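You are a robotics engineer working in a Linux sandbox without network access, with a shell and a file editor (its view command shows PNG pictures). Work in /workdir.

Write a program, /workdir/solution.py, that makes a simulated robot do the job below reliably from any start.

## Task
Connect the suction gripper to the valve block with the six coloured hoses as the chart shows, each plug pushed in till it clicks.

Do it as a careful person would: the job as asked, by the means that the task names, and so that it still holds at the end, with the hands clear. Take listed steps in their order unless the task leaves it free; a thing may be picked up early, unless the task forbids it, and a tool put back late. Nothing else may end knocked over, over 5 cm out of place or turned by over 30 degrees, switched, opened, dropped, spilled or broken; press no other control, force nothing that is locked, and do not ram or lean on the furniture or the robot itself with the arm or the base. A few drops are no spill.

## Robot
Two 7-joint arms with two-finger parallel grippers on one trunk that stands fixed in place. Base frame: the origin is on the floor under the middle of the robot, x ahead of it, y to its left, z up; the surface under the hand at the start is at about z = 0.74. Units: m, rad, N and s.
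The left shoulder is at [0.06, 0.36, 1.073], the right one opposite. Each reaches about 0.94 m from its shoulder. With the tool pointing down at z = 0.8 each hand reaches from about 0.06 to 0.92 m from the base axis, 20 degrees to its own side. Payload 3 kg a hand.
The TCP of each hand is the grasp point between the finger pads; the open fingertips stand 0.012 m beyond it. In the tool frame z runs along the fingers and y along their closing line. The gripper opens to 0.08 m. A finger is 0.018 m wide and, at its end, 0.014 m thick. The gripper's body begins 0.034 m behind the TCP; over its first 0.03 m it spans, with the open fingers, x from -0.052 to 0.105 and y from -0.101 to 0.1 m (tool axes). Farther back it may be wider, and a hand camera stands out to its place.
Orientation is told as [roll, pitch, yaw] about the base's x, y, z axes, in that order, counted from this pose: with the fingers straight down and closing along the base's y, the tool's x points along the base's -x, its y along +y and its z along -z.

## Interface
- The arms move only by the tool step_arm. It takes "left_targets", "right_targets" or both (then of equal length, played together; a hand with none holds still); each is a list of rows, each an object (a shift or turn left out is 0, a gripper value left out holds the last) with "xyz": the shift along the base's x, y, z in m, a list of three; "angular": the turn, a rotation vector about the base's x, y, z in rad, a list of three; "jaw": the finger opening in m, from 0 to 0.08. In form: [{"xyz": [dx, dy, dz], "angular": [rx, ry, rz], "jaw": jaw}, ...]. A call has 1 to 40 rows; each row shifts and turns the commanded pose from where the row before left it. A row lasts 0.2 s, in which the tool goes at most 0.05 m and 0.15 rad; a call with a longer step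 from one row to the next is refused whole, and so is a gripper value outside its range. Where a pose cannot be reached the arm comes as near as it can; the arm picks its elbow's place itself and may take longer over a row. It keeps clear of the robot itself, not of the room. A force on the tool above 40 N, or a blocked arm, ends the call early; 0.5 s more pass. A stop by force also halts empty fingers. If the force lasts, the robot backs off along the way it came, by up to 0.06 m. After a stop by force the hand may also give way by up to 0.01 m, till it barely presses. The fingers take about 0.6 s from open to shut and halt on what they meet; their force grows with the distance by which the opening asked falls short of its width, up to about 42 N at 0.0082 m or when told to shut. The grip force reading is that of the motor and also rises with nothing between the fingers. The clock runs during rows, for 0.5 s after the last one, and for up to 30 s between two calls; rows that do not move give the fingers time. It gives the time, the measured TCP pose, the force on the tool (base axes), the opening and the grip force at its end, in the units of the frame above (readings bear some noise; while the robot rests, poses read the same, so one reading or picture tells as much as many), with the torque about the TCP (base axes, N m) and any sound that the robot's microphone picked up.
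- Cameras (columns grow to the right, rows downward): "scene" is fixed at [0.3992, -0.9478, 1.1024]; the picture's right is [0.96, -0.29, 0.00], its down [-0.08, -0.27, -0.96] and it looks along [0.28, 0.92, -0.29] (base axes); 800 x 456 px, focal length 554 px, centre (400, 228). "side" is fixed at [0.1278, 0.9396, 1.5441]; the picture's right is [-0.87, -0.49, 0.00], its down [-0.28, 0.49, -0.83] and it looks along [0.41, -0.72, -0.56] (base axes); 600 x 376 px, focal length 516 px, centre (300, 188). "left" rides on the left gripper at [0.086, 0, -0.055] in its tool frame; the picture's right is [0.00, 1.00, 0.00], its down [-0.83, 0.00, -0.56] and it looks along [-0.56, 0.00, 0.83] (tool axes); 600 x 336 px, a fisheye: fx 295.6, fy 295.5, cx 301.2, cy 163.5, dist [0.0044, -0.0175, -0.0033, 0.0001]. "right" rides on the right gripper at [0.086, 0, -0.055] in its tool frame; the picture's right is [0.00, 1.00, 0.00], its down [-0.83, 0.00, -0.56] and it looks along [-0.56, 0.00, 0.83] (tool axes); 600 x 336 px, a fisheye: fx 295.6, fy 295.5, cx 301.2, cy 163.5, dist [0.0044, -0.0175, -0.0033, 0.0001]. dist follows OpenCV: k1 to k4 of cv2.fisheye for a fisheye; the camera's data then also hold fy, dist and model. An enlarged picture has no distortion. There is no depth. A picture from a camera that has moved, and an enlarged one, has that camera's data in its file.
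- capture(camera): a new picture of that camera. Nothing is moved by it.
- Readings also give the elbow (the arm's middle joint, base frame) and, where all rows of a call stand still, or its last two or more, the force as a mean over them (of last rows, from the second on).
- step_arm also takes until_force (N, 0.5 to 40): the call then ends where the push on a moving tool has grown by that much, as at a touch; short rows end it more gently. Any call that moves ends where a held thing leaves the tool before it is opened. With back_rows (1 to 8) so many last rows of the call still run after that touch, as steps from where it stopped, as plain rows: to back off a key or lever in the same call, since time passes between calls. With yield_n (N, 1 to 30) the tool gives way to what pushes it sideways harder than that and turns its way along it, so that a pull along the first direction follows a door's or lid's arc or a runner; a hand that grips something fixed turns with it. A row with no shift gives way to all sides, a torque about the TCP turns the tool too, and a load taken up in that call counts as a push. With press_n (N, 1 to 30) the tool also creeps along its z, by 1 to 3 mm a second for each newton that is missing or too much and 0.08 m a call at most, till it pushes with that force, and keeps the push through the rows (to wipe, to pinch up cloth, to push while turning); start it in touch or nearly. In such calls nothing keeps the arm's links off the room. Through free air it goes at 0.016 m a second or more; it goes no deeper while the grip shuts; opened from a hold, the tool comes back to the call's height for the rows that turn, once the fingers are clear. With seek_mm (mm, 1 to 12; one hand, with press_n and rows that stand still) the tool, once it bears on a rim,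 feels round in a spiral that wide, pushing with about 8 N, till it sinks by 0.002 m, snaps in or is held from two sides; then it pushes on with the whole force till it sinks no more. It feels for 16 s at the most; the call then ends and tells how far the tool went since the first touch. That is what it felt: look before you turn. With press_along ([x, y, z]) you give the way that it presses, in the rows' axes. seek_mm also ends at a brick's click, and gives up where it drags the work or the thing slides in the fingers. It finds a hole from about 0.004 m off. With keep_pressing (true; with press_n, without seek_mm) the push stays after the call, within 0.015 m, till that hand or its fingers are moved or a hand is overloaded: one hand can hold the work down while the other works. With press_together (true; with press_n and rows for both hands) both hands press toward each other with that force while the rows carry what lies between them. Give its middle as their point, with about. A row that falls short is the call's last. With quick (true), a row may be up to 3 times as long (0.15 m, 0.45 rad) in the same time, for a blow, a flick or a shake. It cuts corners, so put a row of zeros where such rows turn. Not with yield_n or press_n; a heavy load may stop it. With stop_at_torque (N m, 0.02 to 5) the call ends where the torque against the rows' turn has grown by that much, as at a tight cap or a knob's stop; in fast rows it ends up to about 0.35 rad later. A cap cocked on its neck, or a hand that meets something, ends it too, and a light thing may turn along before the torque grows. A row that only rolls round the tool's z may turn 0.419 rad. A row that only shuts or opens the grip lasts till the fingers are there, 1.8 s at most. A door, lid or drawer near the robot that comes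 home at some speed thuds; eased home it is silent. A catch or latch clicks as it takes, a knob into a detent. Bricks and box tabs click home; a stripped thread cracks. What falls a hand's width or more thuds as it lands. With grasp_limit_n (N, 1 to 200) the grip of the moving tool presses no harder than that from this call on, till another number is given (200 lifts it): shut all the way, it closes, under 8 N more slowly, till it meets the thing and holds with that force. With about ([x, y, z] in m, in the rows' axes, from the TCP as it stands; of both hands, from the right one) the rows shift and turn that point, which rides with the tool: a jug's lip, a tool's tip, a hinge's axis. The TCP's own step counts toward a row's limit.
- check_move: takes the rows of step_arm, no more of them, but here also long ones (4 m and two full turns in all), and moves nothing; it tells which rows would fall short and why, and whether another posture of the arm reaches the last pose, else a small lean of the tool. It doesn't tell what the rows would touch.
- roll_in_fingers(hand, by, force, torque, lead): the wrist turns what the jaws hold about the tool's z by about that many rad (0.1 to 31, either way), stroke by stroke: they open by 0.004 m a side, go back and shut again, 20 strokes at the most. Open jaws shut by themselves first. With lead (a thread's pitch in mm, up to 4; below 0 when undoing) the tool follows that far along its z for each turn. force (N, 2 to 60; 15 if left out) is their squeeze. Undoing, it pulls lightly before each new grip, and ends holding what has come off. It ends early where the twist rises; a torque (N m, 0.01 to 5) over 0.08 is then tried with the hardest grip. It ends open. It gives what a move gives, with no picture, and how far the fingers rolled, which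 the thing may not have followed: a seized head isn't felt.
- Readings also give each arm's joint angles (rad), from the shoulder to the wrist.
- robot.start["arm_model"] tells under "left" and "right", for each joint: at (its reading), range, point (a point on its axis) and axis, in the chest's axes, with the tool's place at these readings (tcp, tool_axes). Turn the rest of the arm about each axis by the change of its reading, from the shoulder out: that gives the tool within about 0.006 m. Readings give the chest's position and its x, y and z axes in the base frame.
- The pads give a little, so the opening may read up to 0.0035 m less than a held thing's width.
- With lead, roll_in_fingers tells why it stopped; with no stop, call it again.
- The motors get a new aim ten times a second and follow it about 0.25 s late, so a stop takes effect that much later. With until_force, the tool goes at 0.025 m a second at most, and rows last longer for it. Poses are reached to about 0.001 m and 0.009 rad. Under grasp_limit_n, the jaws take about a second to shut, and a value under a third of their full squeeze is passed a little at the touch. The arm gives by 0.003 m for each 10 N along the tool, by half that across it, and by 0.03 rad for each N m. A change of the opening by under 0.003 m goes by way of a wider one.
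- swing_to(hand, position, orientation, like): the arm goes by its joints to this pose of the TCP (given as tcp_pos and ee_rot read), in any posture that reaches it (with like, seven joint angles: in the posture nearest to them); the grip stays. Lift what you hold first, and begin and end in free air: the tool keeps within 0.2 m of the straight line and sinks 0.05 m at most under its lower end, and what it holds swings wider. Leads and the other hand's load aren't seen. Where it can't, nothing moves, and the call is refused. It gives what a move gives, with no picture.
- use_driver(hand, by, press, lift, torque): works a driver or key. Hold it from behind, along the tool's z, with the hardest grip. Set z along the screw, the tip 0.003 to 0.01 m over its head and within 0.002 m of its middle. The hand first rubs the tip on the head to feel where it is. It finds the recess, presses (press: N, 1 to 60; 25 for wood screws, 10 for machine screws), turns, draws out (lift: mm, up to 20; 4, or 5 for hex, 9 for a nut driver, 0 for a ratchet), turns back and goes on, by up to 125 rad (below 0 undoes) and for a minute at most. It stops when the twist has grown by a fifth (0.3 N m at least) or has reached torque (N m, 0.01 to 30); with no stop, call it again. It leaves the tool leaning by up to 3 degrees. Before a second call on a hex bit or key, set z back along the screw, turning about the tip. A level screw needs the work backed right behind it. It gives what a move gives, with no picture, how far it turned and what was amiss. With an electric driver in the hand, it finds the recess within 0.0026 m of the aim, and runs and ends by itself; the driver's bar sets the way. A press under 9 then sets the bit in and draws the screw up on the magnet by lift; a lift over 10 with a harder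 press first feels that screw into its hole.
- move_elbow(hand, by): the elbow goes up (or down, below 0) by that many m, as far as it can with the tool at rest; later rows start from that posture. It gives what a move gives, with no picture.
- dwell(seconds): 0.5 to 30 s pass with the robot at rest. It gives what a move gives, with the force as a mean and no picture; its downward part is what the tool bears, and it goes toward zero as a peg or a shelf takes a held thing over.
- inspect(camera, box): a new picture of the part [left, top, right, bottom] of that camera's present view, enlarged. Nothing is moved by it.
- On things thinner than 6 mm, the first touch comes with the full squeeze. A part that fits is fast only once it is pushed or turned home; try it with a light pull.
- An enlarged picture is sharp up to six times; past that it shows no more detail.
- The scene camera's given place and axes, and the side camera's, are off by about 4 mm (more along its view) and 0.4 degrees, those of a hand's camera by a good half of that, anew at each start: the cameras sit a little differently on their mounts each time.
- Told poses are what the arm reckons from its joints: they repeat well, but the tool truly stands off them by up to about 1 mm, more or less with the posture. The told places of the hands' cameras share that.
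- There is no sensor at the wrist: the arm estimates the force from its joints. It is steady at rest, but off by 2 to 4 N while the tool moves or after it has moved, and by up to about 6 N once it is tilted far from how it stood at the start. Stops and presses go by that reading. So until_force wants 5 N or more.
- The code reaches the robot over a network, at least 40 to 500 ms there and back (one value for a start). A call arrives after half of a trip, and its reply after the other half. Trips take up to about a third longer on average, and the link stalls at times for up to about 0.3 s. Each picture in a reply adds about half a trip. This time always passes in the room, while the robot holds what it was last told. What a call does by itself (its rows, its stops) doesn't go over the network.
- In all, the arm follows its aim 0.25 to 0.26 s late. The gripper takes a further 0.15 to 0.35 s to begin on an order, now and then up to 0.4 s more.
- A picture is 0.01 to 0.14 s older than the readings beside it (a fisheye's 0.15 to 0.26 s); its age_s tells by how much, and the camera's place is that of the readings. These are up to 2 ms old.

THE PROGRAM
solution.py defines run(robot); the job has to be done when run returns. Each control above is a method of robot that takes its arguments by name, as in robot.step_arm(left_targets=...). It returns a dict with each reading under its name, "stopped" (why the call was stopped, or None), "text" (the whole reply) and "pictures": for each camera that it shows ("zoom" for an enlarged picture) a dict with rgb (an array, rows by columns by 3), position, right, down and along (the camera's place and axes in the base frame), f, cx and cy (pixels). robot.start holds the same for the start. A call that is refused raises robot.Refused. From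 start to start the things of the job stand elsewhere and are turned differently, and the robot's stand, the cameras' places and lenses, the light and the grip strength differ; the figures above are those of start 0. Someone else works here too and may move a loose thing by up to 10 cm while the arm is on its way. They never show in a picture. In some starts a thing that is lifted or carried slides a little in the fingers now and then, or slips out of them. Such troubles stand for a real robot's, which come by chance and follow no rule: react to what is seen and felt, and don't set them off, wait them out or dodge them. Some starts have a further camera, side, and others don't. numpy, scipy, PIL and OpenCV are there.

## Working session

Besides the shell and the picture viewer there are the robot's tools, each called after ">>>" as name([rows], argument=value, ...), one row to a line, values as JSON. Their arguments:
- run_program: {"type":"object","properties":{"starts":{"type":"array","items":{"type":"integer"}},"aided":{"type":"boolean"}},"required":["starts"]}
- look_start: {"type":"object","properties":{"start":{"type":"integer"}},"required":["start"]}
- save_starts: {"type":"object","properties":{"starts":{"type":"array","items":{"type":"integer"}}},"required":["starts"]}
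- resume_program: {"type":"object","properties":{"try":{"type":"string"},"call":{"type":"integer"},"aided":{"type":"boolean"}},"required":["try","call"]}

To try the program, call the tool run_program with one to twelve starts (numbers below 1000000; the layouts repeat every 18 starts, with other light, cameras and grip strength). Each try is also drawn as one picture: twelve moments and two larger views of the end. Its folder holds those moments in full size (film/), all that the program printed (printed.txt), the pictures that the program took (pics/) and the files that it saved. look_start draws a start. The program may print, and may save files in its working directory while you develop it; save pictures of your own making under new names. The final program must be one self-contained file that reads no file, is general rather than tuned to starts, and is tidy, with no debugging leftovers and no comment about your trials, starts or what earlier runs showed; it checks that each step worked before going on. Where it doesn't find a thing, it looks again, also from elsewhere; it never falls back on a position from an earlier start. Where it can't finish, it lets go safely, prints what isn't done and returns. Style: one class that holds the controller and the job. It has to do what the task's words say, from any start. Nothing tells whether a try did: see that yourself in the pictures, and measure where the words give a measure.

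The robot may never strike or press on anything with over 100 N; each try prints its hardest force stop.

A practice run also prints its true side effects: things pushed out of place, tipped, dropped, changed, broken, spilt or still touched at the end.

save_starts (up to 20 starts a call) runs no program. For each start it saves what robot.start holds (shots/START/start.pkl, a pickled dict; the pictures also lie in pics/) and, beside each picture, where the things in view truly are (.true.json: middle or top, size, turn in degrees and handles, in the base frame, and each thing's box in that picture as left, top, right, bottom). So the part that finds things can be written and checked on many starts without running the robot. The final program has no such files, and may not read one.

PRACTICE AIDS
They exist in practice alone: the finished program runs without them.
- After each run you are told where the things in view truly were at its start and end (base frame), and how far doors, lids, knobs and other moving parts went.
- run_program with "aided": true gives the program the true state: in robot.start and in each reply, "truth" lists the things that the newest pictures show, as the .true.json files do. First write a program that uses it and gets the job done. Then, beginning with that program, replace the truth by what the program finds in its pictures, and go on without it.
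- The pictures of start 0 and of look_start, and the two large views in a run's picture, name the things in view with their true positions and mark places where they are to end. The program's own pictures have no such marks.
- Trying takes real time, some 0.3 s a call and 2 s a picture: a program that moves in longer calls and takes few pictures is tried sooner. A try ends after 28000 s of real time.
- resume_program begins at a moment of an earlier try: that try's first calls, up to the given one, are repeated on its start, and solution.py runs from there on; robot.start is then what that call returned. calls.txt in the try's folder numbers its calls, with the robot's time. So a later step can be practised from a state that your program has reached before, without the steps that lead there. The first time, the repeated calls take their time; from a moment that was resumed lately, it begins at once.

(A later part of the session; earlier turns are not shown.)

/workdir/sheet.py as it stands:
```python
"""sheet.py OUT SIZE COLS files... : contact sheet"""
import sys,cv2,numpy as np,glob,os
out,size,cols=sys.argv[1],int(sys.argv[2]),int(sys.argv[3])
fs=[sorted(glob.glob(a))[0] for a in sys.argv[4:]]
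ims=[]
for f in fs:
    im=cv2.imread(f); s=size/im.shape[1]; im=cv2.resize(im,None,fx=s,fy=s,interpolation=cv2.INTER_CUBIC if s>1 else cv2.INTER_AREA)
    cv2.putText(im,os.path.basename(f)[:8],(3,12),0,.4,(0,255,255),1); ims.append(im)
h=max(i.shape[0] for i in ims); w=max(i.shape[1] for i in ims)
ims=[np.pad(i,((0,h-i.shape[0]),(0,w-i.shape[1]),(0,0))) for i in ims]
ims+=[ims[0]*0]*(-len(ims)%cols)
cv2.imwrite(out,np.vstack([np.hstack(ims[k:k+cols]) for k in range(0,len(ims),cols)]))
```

View /workdir/v/a.png

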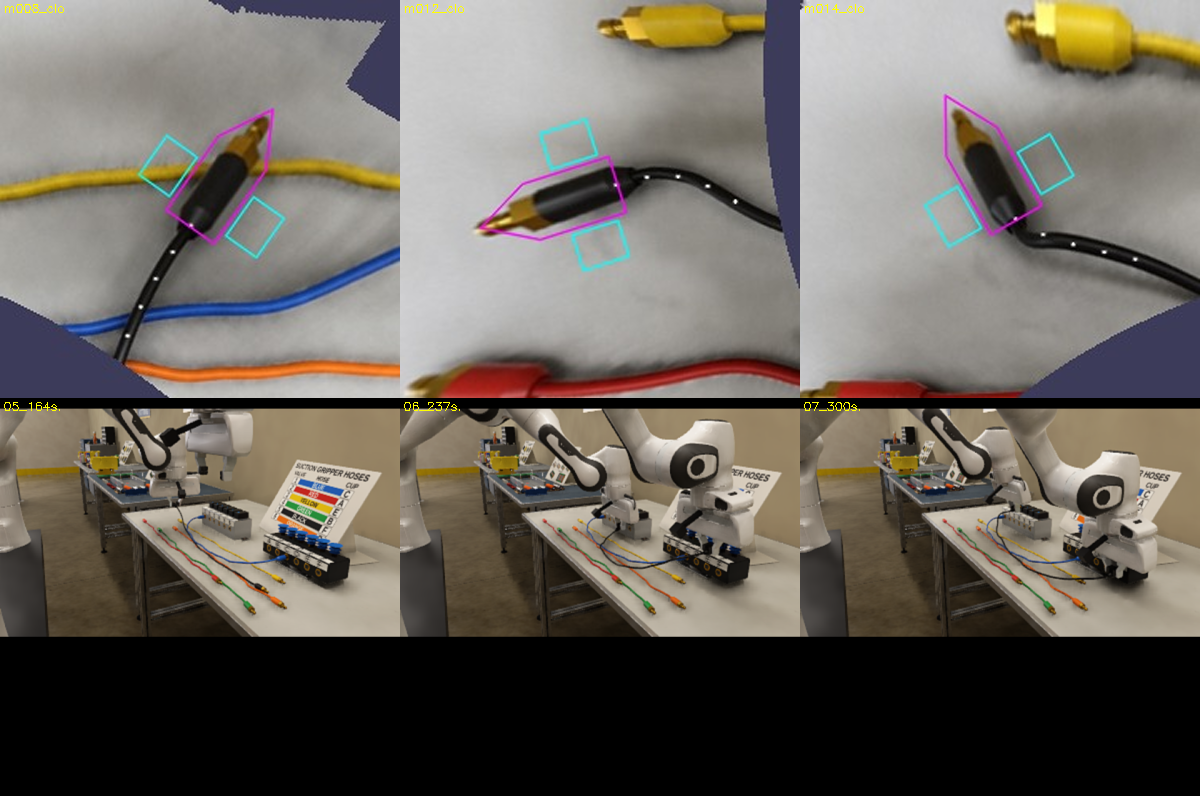

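>>> run_program(starts=[378,379,380,381,382,384,385,387,389,392,394,395])

```text
start 378: the program ran to its end; ended at 594 s after 271 calls; force stops 0; side effects: none; picture: runs/027_start378/film.png
truly, at the start (base frame, m): blue hose middle [0.671, -0.115, 0.743]; blue hose plug middle [0.652, 0.196, 0.747], turned -176.0 degrees; blue hose plug middle [0.692, -0.426, 0.747], turned -170.0 degrees; red hose middle [0.569, 0.025, 0.743]; red hose plug middle [0.572, 0.337, 0.747], turned 179.0 degrees; red hose plug middle [0.566, -0.286, 0.747], turned 179.0 degrees; yellow hose middle [0.693, -0.051, 0.743]; yellow hose plug middle [0.685, 0.26, 0.747], turned -179.0 degrees; yellow hose plug middle [0.72, -0.361, 0.747], turned -170.0 degrees; green hose middle [0.615, -0.156, 0.744]; green hose plug middle [0.602, 0.156, 0.747], turned -177.0 degrees; green hose plug middle [0.623, -0.467, 0.747], turned -178.0 degrees; black hose middle [0.735, -0.095, 0.743]; black hose plug middle [0.74, 0.217, 0.747], turned 179.0 degrees; black hose plug middle [0.73, -0.406, 0.747], turned 179.0 degrees; orange hose middle [0.631, 0.024, 0.743]
truly, at the end (base frame, m): blue hose middle [0.67, 0.008, 0.753]; blue hose plug middle [0.764, 0.25, 0.775], turned 90.0 degrees; blue hose plug middle [0.764, -0.236, 0.775], turned -91.0 degrees; red hose middle [0.628, 0.026, 0.756]; red hose plug middle [0.764, 0.212, 0.776], turned 90.0 degrees; red hose plug middle [0.764, -0.16, 0.775], turned -90.0 degrees; yellow hose middle [0.668, -0.068, 0.754]; yellow hose plug middle [0.764, 0.173, 0.776], turned 91.0 degrees; yellow hose plug middle [0.763, -0.312, 0.776], turned -91.0 degrees; green hose middle [0.623, -0.044, 0.754]; green hose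 plug middle [0.764, 0.136, 0.776], turned 90.0 degrees; green hose plug middle [0.764, -0.198, 0.776], turned -90.0 degrees; black hose middle [0.651, -0.124, 0.754]; black hose plug middle [0.764, 0.097, 0.776], turned 91.0 degrees; black hose plug middle [0.763, -0.35, 0.776], turned -91.0 degrees; orange hose middle [0.624, -0.097, 0.756]
All six hoses are connected.
clock 593.9 wall 1297

start 379: the program ran to its end; ended at 717 s after 296 calls; force stops 0; side effects: none; picture: runs/027_start379/film.png
truly, at the start (base frame, m): blue hose middle [0.691, -0.191, 0.744]; blue hose plug middle [0.759, 0.11, 0.747], turned 163.0 degrees; blue hose plug middle [0.676, -0.5, 0.747], turned -179.0 degrees; red hose middle [0.551, -0.178, 0.743]; red hose plug middle [0.539, 0.134, 0.747], turned -178.0 degrees; red hose plug middle [0.563, -0.489, 0.747], turned -178.0 degrees; yellow hose middle [0.738, -0.075, 0.743]; yellow hose plug middle [0.695, 0.23, 0.747], turned -179.0 degrees; yellow hose plug middle [0.744, -0.377, 0.747], turned 165.0 degrees; green hose middle [0.606, -0.21, 0.743]; green hose plug middle [0.591, 0.102, 0.747], turned -177.0 degrees; green hose plug middle [0.621, -0.521, 0.747], turned -177.0 degrees; black hose middle [0.715, -0.224, 0.744]; black hose plug middle [0.763, 0.078, 0.747], turned 158.0 degrees; black hose plug middle [0.709, -0.534, 0.747], turned 178.0 degrees; orange hose middle [0.645, -0.035, 0.743]
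truly, at the end (base frame, m): blue hose middle [0.666, -0.099, 0.757]; blue hose plug middle [0.764, 0.149, 0.776], turned 91.0 degrees; blue hose plug middle [0.764, -0.336, 0.776], turned -90.0 degrees; red hose middle [0.628, -0.075, 0.757]; red hose plug middle [0.764, 0.112, 0.776], turned 90.0 degrees; red hose plug middle [0.764, -0.26, 0.776], turned -90.0 degrees; yellow hose middle [0.671, -0.168, 0.753]; yellow hose plug middle [0.764, 0.073, 0.776], turned 91.0 degrees; yellow hose plug middle [0.763, -0.412, 0.776], turned -90.0 degrees; green hose middle [0.621, -0.132, 0.756]; green hose plug middle [0.764, 0.036, 0.776], turned 90.0 degrees; green hose plug middle [0.764, -0.298, 0.776], turned -90.0 degrees; black hose middle [0.661, -0.218, 0.753]; black hose plug middle [0.764, -0.002, 0.776], turned 90.0 degrees; black hose plug middle [0.763, -0.45, 0.776], turned -91.0 degrees; orange hose middle [0.624, -0.2, 0.754]
All six hoses are connected.
clock 716.4 wall 1447

start 380: the program ran to its end; ended at 744 s after 288 calls; force stops 0; side effects: none; picture: runs/027_start380/film.png
truly, at the start (base frame, m): blue hose middle [0.667, -0.11, 0.745]; blue hose plug middle [0.657, 0.202, 0.747], turned -176.0 degrees; blue hose plug middle [0.669, -0.421, 0.747], turned 180.0 degrees; red hose middle [0.567, 0.019, 0.743]; red hose plug middle [0.574, 0.331, 0.747], turned 175.0 degrees; red hose plug middle [0.563, -0.293, 0.747], turned 179.0 degrees; yellow hose middle [0.723, 0.08, 0.743]; yellow hose plug middle [0.741, 0.39, 0.747], turned 176.0 degrees; yellow hose plug middle [0.69, -0.23, 0.747], turned 176.0 degrees; green hose middle [0.601, -0.056, 0.746]; green hose plug middle [0.675, 0.243, 0.749],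 turned 158.0 degrees; green hose plug middle [0.582, -0.365, 0.747], turned -180.0 degrees; black hose middle [0.752, -0.117, 0.744]; black hose plug middle [0.682, 0.182, 0.747], turned -156.0 degrees; black hose plug middle [0.763, -0.426, 0.747], turned -177.0 degrees; orange hose middle [0.702, 0.081, 0.746]
truly, at the end (base frame, m): blue hose middle [0.664, 0.005, 0.758]; blue hose plug middle [0.764, 0.249, 0.776], turned 91.0 degrees; blue hose plug middle [0.764, -0.236, 0.776], turned -91.0 degrees; red hose middle [0.628, 0.026, 0.756]; red hose plug middle [0.764, 0.212, 0.776], turned 90.0 degrees; red hose plug middle [0.764, -0.16, 0.776], turned -90.0 degrees; yellow hose middle [0.669, -0.067, 0.753]; yellow hose plug middle [0.763, 0.173, 0.776], turned 91.0 degrees; yellow hose plug middle [0.764, -0.312, 0.776], turned -91.0 degrees; green hose middle [0.638, -0.007, 0.756]; green hose plug middle [0.764, 0.136, 0.776], turned 90.0 degrees; green hose plug middle [0.764, -0.198, 0.776], turned -90.0 degrees; black hose middle [0.651, -0.125, 0.756]; black hose plug middle [0.764, 0.097, 0.776], turned 91.0 degrees; black hose plug middle [0.763, -0.35, 0.776], turned -91.0 degrees; orange hose middle [0.623, -0.099, 0.754]
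All six hoses are connected.
clock 743.5 wall 1736

start 381: the program ran to its end; ended at 490 s after 232 calls; force stops 0; side effects: none; picture: runs/027_start381/film.png
truly, at the start (base frame, m): blue hose middle [0.697, -0.139, 0.744]; blue hose plug middle [0.721, 0.162, 0.747], turned 157.0 degrees; blue hose plug middle [0.718, -0.448, 0.747], turned 178.0 degrees; red hose middle [0.542, 0.088, 0.743]; red hose plug middle [0.55, 0.399, 0.747], turned 179.0 degrees; red hose plug middle [0.525, -0.223, 0.747], turned 173.0 degrees; yellow hose middle [0.722, 0.074, 0.745]; yellow hose plug middle [0.738, 0.384, 0.747], turned -178.0 degrees; yellow hose plug middle [0.641, -0.22, 0.747], turned 150.0 degrees; green hose middle [0.566, 0.001, 0.743]; green hose plug middle [0.592, 0.311, 0.747], turned 175.0 degrees; green hose plug middle [0.538, -0.309, 0.747], turned 172.0 degrees; black hose middle [0.666, -0.07, 0.743]; black hose plug middle [0.662, 0.241, 0.747], turned 179.0 degrees; black hose plug middle [0.676, -0.382, 0.747], turned -179.0 degrees; orange hose middle [0.662, -0.01, 0.748]
truly, at the end (base frame, m): blue hose middle [0.665, 0.002, 0.756]; blue hose plug middle [0.764, 0.249, 0.776], turned 91.0 degrees; blue hose plug middle [0.764, -0.236, 0.776], turned -91.0 degrees; red hose middle [0.628, 0.023, 0.756]; red hose plug middle [0.764, 0.212, 0.775], turned 90.0 degrees; red hose plug middle [0.764, -0.16, 0.776], turned -90.0 degrees; yellow hose middle [0.664, -0.07, 0.756]; yellow hose plug middle [0.764, 0.173, 0.776], turned 91.0 degrees; yellow hose plug middle [0.762, -0.312, 0.776], turned -92.0 degrees; green hose middle [0.622, -0.031, 0.756]; green hose plug middle [0.764, 0.136, 0.776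], turned 90.0 degrees; green hose plug middle [0.764, -0.198, 0.776], turned -90.0 degrees; black hose middle [0.662, -0.113, 0.757]; black hose plug middle [0.764, 0.098, 0.776], turned 90.0 degrees; black hose plug middle [0.764, -0.35, 0.776], turned -90.0 degrees; orange hose middle [0.648, -0.077, 0.758]
All six hoses are connected.
clock 490.2 wall 1133

start 382: the program ran to its end; ended at 637 s after 286 calls; force stops 0; side effects: none; picture: runs/027_start382/film.png
truly, at the start (base frame, m): blue hose middle [0.753, -0.15, 0.743]; blue hose plug middle [0.744, 0.161, 0.747], turned -176.0 degrees; blue hose plug middle [0.784, -0.459, 0.747], turned -165.0 degrees; red hose middle [0.568, 0.023, 0.743]; red hose plug middle [0.595, 0.333, 0.747], turned 176.0 degrees; red hose plug middle [0.523, -0.285, 0.747], turned 166.0 degrees; yellow hose middle [0.721, 0.02, 0.743]; yellow hose plug middle [0.738, 0.331, 0.747], turned 177.0 degrees; yellow hose plug middle [0.707, -0.291, 0.747], turned -176.0 degrees; green hose middle [0.605, -0.147, 0.744]; green hose plug middle [0.594, 0.163, 0.747], turned -174.0 degrees; green hose plug middle [0.657, -0.45, 0.747], turned -157.0 degrees; black hose middle [0.707, 0.056, 0.745]; black hose plug middle [0.657, 0.363, 0.747], turned -172.0 degrees; black hose plug middle [0.741, -0.251, 0.747], turned 176.0 degrees; orange hose middle [0.612, -0.087, 0.743]
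truly, at the end (base frame, m): blue hose middle [0.669, 0.004, 0.754]; blue hose plug middle [0.764, 0.249, 0.776], turned 92.0 degrees; blue hose plug middle [0.764, -0.236, 0.776], turned -91.0 degrees; red hose middle [0.627, 0.024, 0.756]; red hose plug middle [0.764, 0.212, 0.775], turned 91.0 degrees; red hose plug middle [0.764, -0.16, 0.775], turned -90.0 degrees; yellow hose middle [0.669, -0.067, 0.756]; yellow hose plug middle [0.764, 0.174, 0.775], turned 91.0 degrees; yellow hose plug middle [0.764, -0.312, 0.775], turned -90.0 degrees; green hose middle [0.624, -0.047, 0.757]; green hose plug middle [0.764, 0.136, 0.776], turned 90.0 degrees; green hose plug middle [0.764, -0.198, 0.776], turned -90.0 degrees; black hose middle [0.653, -0.129, 0.755]; black hose plug middle [0.764, 0.098, 0.776], turned 91.0 degrees; black hose plug middle [0.764, -0.35, 0.776], turned -90.0 degrees; orange hose middle [0.624, -0.093, 0.756]
All six hoses are connected.
clock 637.3 wall 1393

start 384: the program ran to its end; ended at 1245 s after 453 calls; force stops 2, the hardest at 41 N; side effects: none; picture: runs/027_start384/film.png
truly, at the start (base frame, m): blue hose middle [0.67, -0.083, 0.743]; blue hose plug middle [0.662, 0.229, 0.747], turned -178.0 degrees; blue hose plug middle [0.679, -0.394, 0.747], turned -178.0 degrees; red hose middle [0.573, 0.052, 0.743]; red hose plug middle [0.593, 0.362, 0.747], turned 177.0 degrees; red hose plug middle [0.55, -0.259, 0.747], turned 176.0 degrees; yellow hose middle [0.742, 0.033, 0.744]; yellow hose plug middle [0.778, 0.342, 0.747], turned -7.0 degrees; yellow hose plug middle [0.702, -0.276, 0.747], turned -8.0 degrees; green hose middle [0.605, -0.151, 0.744]; green hose plug middle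 [0.556, 0.155, 0.747], turned -163.0 degrees; green hose plug middle [0.636, -0.461, 0.747], turned -175.0 degrees; black hose middle [0.733, 0.007, 0.744]; black hose plug middle [0.728, 0.315, 0.747], turned 171.0 degrees; black hose plug middle [0.722, -0.299, 0.747], turned 165.0 degrees; orange hose middle [0.614, -0.068, 0.744]
truly, at the end (base frame, m): blue hose middle [0.668, 0.008, 0.754]; blue hose plug middle [0.764, 0.249, 0.776], turned 91.0 degrees; blue hose plug middle [0.764, -0.236, 0.776], turned -90.0 degrees; red hose middle [0.628, 0.025, 0.757]; red hose plug middle [0.764, 0.211, 0.776], turned 91.0 degrees; red hose plug middle [0.764, -0.16, 0.776], turned -90.0 degrees; yellow hose middle [0.662, -0.063, 0.756]; yellow hose plug middle [0.764, 0.174, 0.776], turned -90.0 degrees; yellow hose plug middle [0.763, -0.312, 0.775], turned 79.0 degrees; green hose middle [0.621, -0.032, 0.756]; green hose plug middle [0.764, 0.136, 0.776], turned 90.0 degrees; green hose plug middle [0.764, -0.198, 0.776], turned -90.0 degrees; black hose middle [0.651, -0.13, 0.756]; black hose plug middle [0.764, 0.097, 0.776], turned -89.0 degrees; black hose plug middle [0.764, -0.35, 0.776], turned 90.0 degrees; orange hose middle [0.621, -0.107, 0.756]
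All six hoses are connected.
clock 1244.7 wall 2671

start 385: the program ran to its end; ended at 574 s after 243 calls; force stops 0; side effects: none; picture: runs/027_start385/film.png
truly, at the start (base frame, m): blue hose middle [0.699, -0.066, 0.744]; blue hose plug middle [0.705, 0.245, 0.747], turned -177.0 degrees; blue hose plug middle [0.682, -0.375, 0.747], turned -175.0 degrees; red hose middle [0.598, 0.072, 0.743]; red hose plug middle [0.587, 0.384, 0.747], turned -178.0 degrees; red hose plug middle [0.609, -0.239, 0.747], turned -179.0 degrees; yellow hose middle [0.777, 0.066, 0.743]; yellow hose plug middle [0.755, 0.377, 0.747], turned -176.0 degrees; yellow hose plug middle [0.798, -0.244, 0.747], turned -176.0 degrees; green hose middle [0.686, -0.081, 0.743]; green hose plug middle [0.648, 0.227, 0.747], turned -174.0 degrees; green hose plug middle [0.721, -0.39, 0.747], turned -174.0 degrees; black hose middle [0.802, -0.05, 0.743]; black hose plug middle [0.786, 0.261, 0.747], turned -177.0 degrees; black hose plug middle [0.818, -0.361, 0.747], turned -177.0 degrees; orange hose middle [0.669, 0.076, 0.744]
truly, at the end (base frame, m): blue hose middle [0.717, 0.058, 0.757]; blue hose plug middle [0.814, 0.299, 0.776], turned 91.0 degrees; blue hose plug middle [0.814, -0.186, 0.776], turned -90.0 degrees; red hose middle [0.678, 0.074, 0.757]; red hose plug middle [0.814, 0.262, 0.776], turned 90.0 degrees; red hose plug middle [0.814, -0.11, 0.775], turned -90.0 degrees; yellow hose middle [0.719, -0.018, 0.754]; yellow hose plug middle [0.814, 0.224, 0.776], turned 90.0 degrees; yellow hose plug middle [0.814, -0.262, 0.776], turned -90.0 degrees; green hose middle [0.673, 0.003, 0.754]; green hose plug middle [0.814, 0.186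, 0.776], turned 90.0 degrees; green hose plug middle [0.814, -0.148, 0.776], turned -90.0 degrees; black hose middle [0.703, -0.076, 0.754]; black hose plug middle [0.813, 0.147, 0.776], turned 91.0 degrees; black hose plug middle [0.814, -0.3, 0.776], turned -91.0 degrees; orange hose middle [0.674, -0.044, 0.757]
All six hoses are connected.
clock 573.4 wall 1106

start 387: the program ran to its end; ended at 580 s after 264 calls; force stops 0; side effects: none; picture: runs/027_start387/film.png
truly, at the start (base frame, m): blue hose middle [0.646, -0.125, 0.743]; blue hose plug middle [0.646, 0.187, 0.747], turned -180.0 degrees; blue hose plug middle [0.646, -0.436, 0.747], turned -180.0 degrees; red hose middle [0.544, -0.065, 0.743]; red hose plug middle [0.547, 0.246, 0.747], turned 179.0 degrees; red hose plug middle [0.54, -0.377, 0.747], turned 179.0 degrees; yellow hose middle [0.683, 0.095, 0.743]; yellow hose plug middle [0.673, 0.407, 0.747], turned -178.0 degrees; yellow hose plug middle [0.692, -0.216, 0.747], turned -178.0 degrees; green hose middle [0.586, -0.122, 0.743]; green hose plug middle [0.585, 0.189, 0.747], turned -180.0 degrees; green hose plug middle [0.587, -0.434, 0.747], turned -180.0 degrees; black hose middle [0.865, -0.112, 0.743]; black hose plug middle [0.881, 0.199, 0.747], turned 177.0 degrees; black hose plug middle [0.848, -0.423, 0.747], turned 177.0 degrees; orange hose middle [0.632, -0.03, 0.743]
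truly, at the end (base frame, m): blue hose middle [0.664, 0.003, 0.756]; blue hose plug middle [0.764, 0.25, 0.776], turned 91.0 degrees; blue hose plug middle [0.764, -0.236, 0.775], turned -91.0 degrees; red hose middle [0.628, 0.026, 0.756]; red hose plug middle [0.764, 0.212, 0.776], turned 90.0 degrees; red hose plug middle [0.764, -0.16, 0.776], turned -90.0 degrees; yellow hose middle [0.668, -0.068, 0.753]; yellow hose plug middle [0.764, 0.174, 0.776], turned 90.0 degrees; yellow hose plug middle [0.764, -0.312, 0.775], turned -91.0 degrees; green hose middle [0.622, -0.033, 0.755]; green hose plug middle [0.764, 0.136, 0.776], turned 90.0 degrees; green hose plug middle [0.764, -0.198, 0.776], turned -90.0 degrees; black hose middle [0.653, -0.129, 0.753]; black hose plug middle [0.764, 0.098, 0.776], turned 91.0 degrees; black hose plug middle [0.764, -0.35, 0.776], turned -91.0 degrees; orange hose middle [0.646, -0.082, 0.755]
All six hoses are connected.
clock 580.3 wall 1279

start 389: the program ran to its end; ended at 754 s after 294 calls; force stops 0; side effects: none; picture: runs/027_start389/film.png
truly, at the start (base frame, m): blue hose middle [0.638, -0.1, 0.743]; blue hose plug middle [0.652, 0.21, 0.747], turned -174.0 degrees; blue hose plug middle [0.632, -0.411, 0.747], turned -177.0 degrees; red hose middle [0.59, 0.077, 0.743]; red hose plug middle [0.617, 0.387, 0.747], turned 175.0 degrees; red hose plug middle [0.566, -0.233, 0.747], turned -180.0 degrees; yellow hose middle [0.746, 0.076, 0.744]; yellow hose plug middle [0.797, 0.383, 0.747], turned 167.0 degrees; yellow hose plug middle [0.695, -0.231, 0.747], turned 172.0 degrees; green hose middle [0.636, -0.086, 0.744]; green hose plug middle [0.614, 0.224, 0.747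], turned 178.0 degrees; green hose plug middle [0.694, -0.391, 0.747], turned -166.0 degrees; black hose middle [0.729, -0.095, 0.743]; black hose plug middle [0.71, 0.216, 0.747], turned -176.0 degrees; black hose plug middle [0.748, -0.406, 0.747], turned -176.0 degrees; orange hose middle [0.577, 0.029, 0.744]
truly, at the end (base frame, m): blue hose middle [0.666, 0.008, 0.762]; blue hose plug middle [0.764, 0.249, 0.776], turned 92.0 degrees; blue hose plug middle [0.764, -0.236, 0.776], turned -91.0 degrees; red hose middle [0.627, 0.025, 0.76]; red hose plug middle [0.764, 0.212, 0.776], turned 90.0 degrees; red hose plug middle [0.764, -0.16, 0.776], turned -90.0 degrees; yellow hose middle [0.665, -0.067, 0.756]; yellow hose plug middle [0.764, 0.173, 0.776], turned 90.0 degrees; yellow hose plug middle [0.763, -0.312, 0.776], turned -91.0 degrees; green hose middle [0.624, -0.023, 0.753]; green hose plug middle [0.764, 0.136, 0.776], turned 90.0 degrees; green hose plug middle [0.764, -0.198, 0.776], turned -91.0 degrees; black hose middle [0.652, -0.123, 0.752]; black hose plug middle [0.764, 0.098, 0.776], turned 90.0 degrees; black hose plug middle [0.764, -0.35, 0.776], turned -90.0 degrees; orange hose middle [0.622, -0.106, 0.756]
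All six hoses are connected.
clock 753.4 wall 1557

start 392: the program ran to its end; ended at 470 s after 213 calls; force stops 0; side effects: none; picture: runs/027_start392/film.png
truly, at the start (base frame, m): blue hose middle [0.669, -0.12, 0.743]; blue hose plug middle [0.67, 0.192, 0.747], turned 179.0 degrees; blue hose plug middle [0.669, -0.431, 0.747], turned 180.0 degrees; red hose middle [0.566, 0.02, 0.743]; red hose plug middle [0.599, 0.324, 0.747], turned 163.0 degrees; red hose plug middle [0.617, -0.282, 0.747], turned -164.0 degrees; yellow hose middle [0.699, 0.003, 0.743]; yellow hose plug middle [0.691, 0.314, 0.747], turned -178.0 degrees; yellow hose plug middle [0.707, -0.308, 0.747], turned -178.0 degrees; green hose middle [0.598, -0.08, 0.745]; green hose plug middle [0.646, 0.227, 0.747], turned 176.0 degrees; green hose plug middle [0.542, -0.386, 0.747], turned 173.0 degrees; black hose middle [0.743, 0.009, 0.743]; black hose plug middle [0.725, 0.32, 0.747], turned -177.0 degrees; black hose plug middle [0.761, -0.302, 0.747], turned -177.0 degrees; orange hose middle [0.646, -0.001, 0.743]
truly, at the end (base frame, m): blue hose middle [0.673, -0.002, 0.759]; blue hose plug middle [0.764, 0.249, 0.776], turned 91.0 degrees; blue hose plug middle [0.764, -0.236, 0.776], turned -91.0 degrees; red hose middle [0.627, 0.019, 0.756]; red hose plug middle [0.764, 0.211, 0.775], turned 91.0 degrees; red hose plug middle [0.764, -0.16, 0.775], turned -90.0 degrees; yellow hose middle [0.669, -0.067, 0.754]; yellow hose plug middle [0.764, 0.173, 0.776], turned 91.0 degrees; yellow hose plug middle [0.763, -0.312, 0.776], turned -92.0 degrees; green hose middle [0.625, -0.024, 0.757]; green hose plug middle [0.764, 0.136, 0.776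], turned 90.0 degrees; green hose plug middle [0.764, -0.198, 0.776], turned -90.0 degrees; black hose middle [0.659, -0.115, 0.754]; black hose plug middle [0.764, 0.097, 0.776], turned 91.0 degrees; black hose plug middle [0.764, -0.35, 0.776], turned -91.0 degrees; orange hose middle [0.637, -0.075, 0.754]
All six hoses are connected.
clock 470.1 wall 1009

start 394: the program ran to its end; ended at 554 s after 217 calls; force stops 0; side effects: none; picture: runs/027_start394/film.png
truly, at the start (base frame, m): blue hose middle [0.752, 0.029, 0.743]; blue hose plug middle [0.736, 0.34, 0.747], turned -177.0 degrees; blue hose plug middle [0.768, -0.282, 0.747], turned -177.0 degrees; red hose middle [0.555, 0.089, 0.743]; red hose plug middle [0.561, 0.4, 0.747], turned 179.0 degrees; red hose plug middle [0.549, -0.223, 0.747], turned 179.0 degrees; yellow hose middle [0.7, 0.026, 0.743]; yellow hose plug middle [0.697, 0.338, 0.747], turned -179.0 degrees; yellow hose plug middle [0.703, -0.285, 0.747], turned -179.0 degrees; green hose middle [0.566, -0.056, 0.743]; green hose plug middle [0.575, 0.255, 0.747], turned 178.0 degrees; green hose plug middle [0.557, -0.368, 0.747], turned 178.0 degrees; black hose middle [0.733, -0.063, 0.743]; black hose plug middle [0.709, 0.247, 0.747], turned -176.0 degrees; black hose plug middle [0.757, -0.374, 0.747], turned -176.0 degrees; orange hose middle [0.632, -0.069, 0.743]
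truly, at the end (base frame, m): blue hose middle [0.672, 0.006, 0.754]; blue hose plug middle [0.764, 0.249, 0.776], turned 91.0 degrees; blue hose plug middle [0.764, -0.236, 0.776], turned -91.0 degrees; red hose middle [0.628, 0.025, 0.756]; red hose plug middle [0.764, 0.212, 0.775], turned 90.0 degrees; red hose plug middle [0.764, -0.16, 0.776], turned -90.0 degrees; yellow hose middle [0.671, -0.069, 0.755]; yellow hose plug middle [0.764, 0.173, 0.775], turned 91.0 degrees; yellow hose plug middle [0.764, -0.312, 0.775], turned -90.0 degrees; green hose middle [0.621, -0.031, 0.755]; green hose plug middle [0.764, 0.136, 0.776], turned 90.0 degrees; green hose plug middle [0.764, -0.198, 0.775], turned -90.0 degrees; black hose middle [0.65, -0.129, 0.757]; black hose plug middle [0.764, 0.097, 0.776], turned -89.0 degrees; black hose plug middle [0.764, -0.35, 0.776], turned 89.0 degrees; orange hose middle [0.621, -0.107, 0.755]
All six hoses are connected.
clock 554.1 wall 1064

start 395: the program ran to its end; ended at 554 s after 249 calls; force stops 0; side effects: none; picture: runs/027_start395/film.png
truly, at the start (base frame, m): blue hose middle [0.726, -0.157, 0.746]; blue hose plug middle [0.539, 0.044, 0.747], turned -104.0 degrees; blue hose plug middle [0.771, -0.45, 0.747], turned -178.0 degrees; red hose middle [0.61, 0.049, 0.744]; red hose plug middle [0.67, 0.353, 0.747], turned 176.0 degrees; red hose plug middle [0.559, -0.256, 0.747], turned 179.0 degrees; yellow hose middle [0.718, 0.087, 0.745]; yellow hose plug middle [0.76, 0.396, 0.747], turned -5.0 degrees; yellow hose plug middle [0.669, -0.22, 0.747], turned -8.0 degrees; green hose middle [0.59, -0.062, 0.743]; green hose plug middle [0.575, 0.246, 0.747], turned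 175.0 degrees; green hose plug middle [0.578, -0.364, 0.747], turned 158.0 degrees; black hose middle [0.726, -0.014, 0.743]; black hose plug middle [0.72, 0.295, 0.747], turned 176.0 degrees; black hose plug middle [0.74, -0.323, 0.747], turned 175.0 degrees; orange hose middle [0.627, -0.009, 0.745]
truly, at the end (base frame, m): blue hose middle [0.669, 0.002, 0.755]; blue hose plug middle [0.764, 0.249, 0.776], turned 91.0 degrees; blue hose plug middle [0.764, -0.236, 0.776], turned -91.0 degrees; red hose middle [0.629, 0.028, 0.756]; red hose plug middle [0.764, 0.212, 0.776], turned 90.0 degrees; red hose plug middle [0.764, -0.16, 0.776], turned -90.0 degrees; yellow hose middle [0.668, -0.069, 0.757]; yellow hose plug middle [0.764, 0.173, 0.776], turned -89.0 degrees; yellow hose plug middle [0.764, -0.312, 0.776], turned 91.0 degrees; green hose middle [0.621, -0.031, 0.758]; green hose plug middle [0.764, 0.136, 0.776], turned 90.0 degrees; green hose plug middle [0.764, -0.198, 0.776], turned -90.0 degrees; black hose middle [0.662, -0.117, 0.755]; black hose plug middle [0.764, 0.098, 0.776], turned 90.0 degrees; black hose plug middle [0.764, -0.35, 0.776], turned -91.0 degrees; orange hose middle [0.621, -0.105, 0.755]
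All six hoses are connected.
clock 554.2 wall 1172
```

```bash
cd /workdir && W=170 ./hl 027 384 | grep -v "went since" | cut -c1-170
```

```text
20 NEXT yellow call 15 m001
20 take l: yellow plug [.783 .359 .753 -1.755 0.] d=-.014 c=1.73 > lp d=-.014 c=1.73 1.27 m002
41 laying l: ([.655, .363, .773, -1.571, 0. ,])
60 take l: yellow READY [.655 .347 .755 1.777 .26] c=.00 > lR c=.00 1.38 m004
77 drawing [.659 .523 .835 1.669 .26] 1.21
83 drawing [.659 .561 .835 1.657 .26] 2.08
83 take r: yellow SHALLOW [.712 -.064 .757 -1.529 .1] c=.30 > rS c=.30 1.52 m006
107 MISSED r .0157
116 drawing [.659 .561 .835 1.654 .26] 1.68
116 take r: yellow READY [.71 -.062 .755 -1.537 .26] c=1.50 > rS c=1.80 1.51 m008 | IN r
196 Trying again: the yellow plug in the right hand did not click.
196 laying r: ([.635, -.542, .778, -1.571, .1 ,]), l: ([.635, .018, .82 , 1.571, .26 ,])
219 drawing [.64 .054 .835 1.581 .26] .82
219 take r: yellow READY [.666 -.562 .755 -.699 .26] c=.00 > rR c=.00 1.03 m010 | IN l | IN r
[stopped in row 11 (right hand): the force on the tool passed its limit at 41 N (the readings are from after the stop); the commanded pose is now the measured one] | IN p
315 Trying again: the yellow plug in the right hand did not click.
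315 laying r: ([.635, -.542, .775, -1.571, .26 ,])
[stopped in row 21 (right hand): the held thing left the tool; the commanded pose is now the measured one]
323 !! lay_out the yellow hose slipped from the right hand
323 Trying again: the yellow hose slipped from the right hand.
331 take r: yellow hose [.636 .036 .752 -1.211 0.] d=.378 jaw=.015 c=5.00
[right hand out of reach, approached as far as the arm can: row 17 (row 17: joint 1, 7 at its end (1 is at the shoulder); short by .023 m and .052 rad)]
339 !! take a move ended early (it fell short)
339 Trying again: a move ended early (it fell short).
347 take r: yellow hose [.631 .054 .752 -1.288 0.] d=.396 jaw=.017 c=5.16
[right hand out of reach, approached as far as the arm can: row 16 (row 16: joint 1, 7 at its end (1 is at the shoulder); short by .008 m and .017 rad)]
354 !! take a move ended early (it fell short)
354 Trying again: a move ended early (it fell short).
363 take r: yellow hose [.635 .036 .752 -1.143 0.] d=.378 jaw=.015 c=6.50
[right hand out of reach, approached as far as the arm can: row 17 (row 17: joint 1, 7 at its end (1 is at the shoulder); short by .012 m and .035 rad)]
370 !! take a move ended early (it fell short)
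370 Trying again: a move ended early (it fell short).
378 take r: yellow hose [.632 .053 .752 -1.308 0.] d=.396 jaw=.017 c=6.66
[right hand out of reach, approached as far as the arm can: row 16 (row 16: joint 1, 7 at its end (1 is at the shoulder); short by .01 m and .035 rad)]
386 !! take a move ended early (it fell short)
386 Trying again: a move ended early (it fell short).
395 pull_out left yellow
[heard: pop]
419 drawing [.706 .582 .835 1.502 .26] 1.48
428 drawing None inf
428 take r: yellow plug [.687 .002 .756 1.076 0.] c=1.98 > rp c=1.98 1.3 m018
445 laying r: ([.635, -.542, .777, 1.571, 0. ,]), l: ([.635, .018, .82 , 1.571, .26 ,])
465 drawing [.631 .066 .835 1.563 .26] .99
465 take r: yellow READY [.648 -.558 .755 -.866 .26] c=.00 > rR c=.00 1.09 m020 | IN l | IN r
562 Trying again: the yellow plug in the right hand did not click.
562 pull_out left yellow
[heard: pop]
582 laying r: ([.635, -.542, .775, -1.571, .26 ,]), l: ([.635, .018, .82 , 1.571, .26 ,])
601 drawing [.636 .074 .835 1.574 .26] .95
601 take r: yellow READY [.66 -.556 .755 -.806 .26] c=.00 > rR c=.00 .96 m022 | IN l | IN r
685 Trying again: the yellow plug in the right hand did not click.
685 Trying again: the plugs of the yellow hose could not be got at.
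685 put_down
685 lay_down right
696 check_ports
701 plugs_shown blue: .0, red: .0, yellow: 1.0, green: .0, black: .21, orange: .0
701 plugs_shown blue: .0, red: .0, yellow: .0, green: .0, black: .38, orange: .02
706 NEXT yellow call 235 m023
706 pull_out left yellow
[heard: pop]
728 drawing [.691 .343 .835 1.509 .26] 1.09
728 take r: yellow READY [.729 -.324 .755 -.06 .38] c=.00
735 close r None None m025
743 drawing [.692 .342 .835 1.511 .26] 1.09
756 drawing [.687 .461 .835 1.527 .26] .93
756 take r: yellow SHALLOW [.694 -.23 .757 -.371 .1] c=.30 > rR c=.00 1.43 m028 | IN l | IN r
814 check_ports
818 plugs_shown blue: .0, red: .0, yellow: 1.0, green: .0, black: .25, orange: .0
818 plugs_shown blue: .0, red: .0, yellow: .99, green: .0, black: .35, orange: .0
823 NEXT black call 283 m029
823 take r: black READY [.774 -.493 .755 -1.166 .26] c=.00 > rR c=.00 1.48 m030
844 drawing [.705 -.661 .835 -1.571 .26] 3.8
850 drawing None inf
857 drawing None inf
863 drawing None inf
863 RELAY [([.7 , -.65, .9]), ([.7 , -.65, 1.24]), ([.63, -.58, 1.39]), ([.63, -.01, 1.39]), ([.63, -.02, 1.31]), ([.63, -.15, 1.2]), ([.63, -.31, 1.05]), ([.63, -.45, .9
894 drawing [.631 -.585 .835 -1.527 .26] 1.12
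894 take l: black SHALLOW [.61 .04 .757 1.397 .1] c=.30 > lS c=.30 1.4 m035 | IN l | IN r
948 NEXT blue call 329 m036
948 take l: blue READY [.66 .193 .755 1.597 .26] c=.00 > lR c=.00 1.48 m037
968 drawing [.662 .524 .835 1.583 .26] .98
975 drawing [.662 .562 .835 1.576 .26] .93
975 take r: blue READY [.665 -.063 .755 -1.537 .26] c=.00 > rR c=.00 1.48 m039 | IN l | IN r
1029 NEXT orange call 361 m040
1029 take l: orange SHALLOW [.601 .233 .757 1.523 .1] c=.30, r: orange SHALLOW [.64 -.368 .757 -1.439 .1] c=.30 > lS c=.30 1.54 m041 > rS c=.30 1.54 m042 | IN l | IN r
1094 NEXT green call 389 m043
1094 take r: green READY [.637 -.452 .755 -1.53 .26] c=.00 > rR c=.00 1.48 m044
1113 drawing [.621 -.481 .835 -1.487 .26] .84
1117 drawing [.612 -.517 .835 -1.509 .26] .95
1117 take l: green SHALLOW [.569 .107 .757 1.777 .1] c=.30 > lS c=.30 1.48 m046 | IN l | IN r
1172 NEXT red call 422 m047
1172 take l: red READY [.592 .35 .755 1.533 .26] c=.00, r: red READY [.552 -.247 .755 -1.71 .26] c=.00 > lR c=.00 1.5 m048 > rR c=.00 1.48 m049 | IN l | IN r
1235 check_ports
1240 plugs_shown blue: 1.0, red: 1.0, yellow: 1.0, green: 1.0, black: 1.0, orange: 1.0
1240 plugs_shown blue: 1.0, red: 1.0, yellow: 1.0, green: 1.0, black: 1.0, orange: 1.0
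1244 END wall 2671
```

```bash
cd /workdir && python sheet.py v/a.png 400 3 runs/027_start384/m006*.jpg runs/027_start384/m008*.jpg runs/027_start384/m010*.jpg runs/027_start384/m020*.jpg runs/027_start384/m022*.jpg runs/027_start384/m028*.jpg
```

```text
(no output)
```

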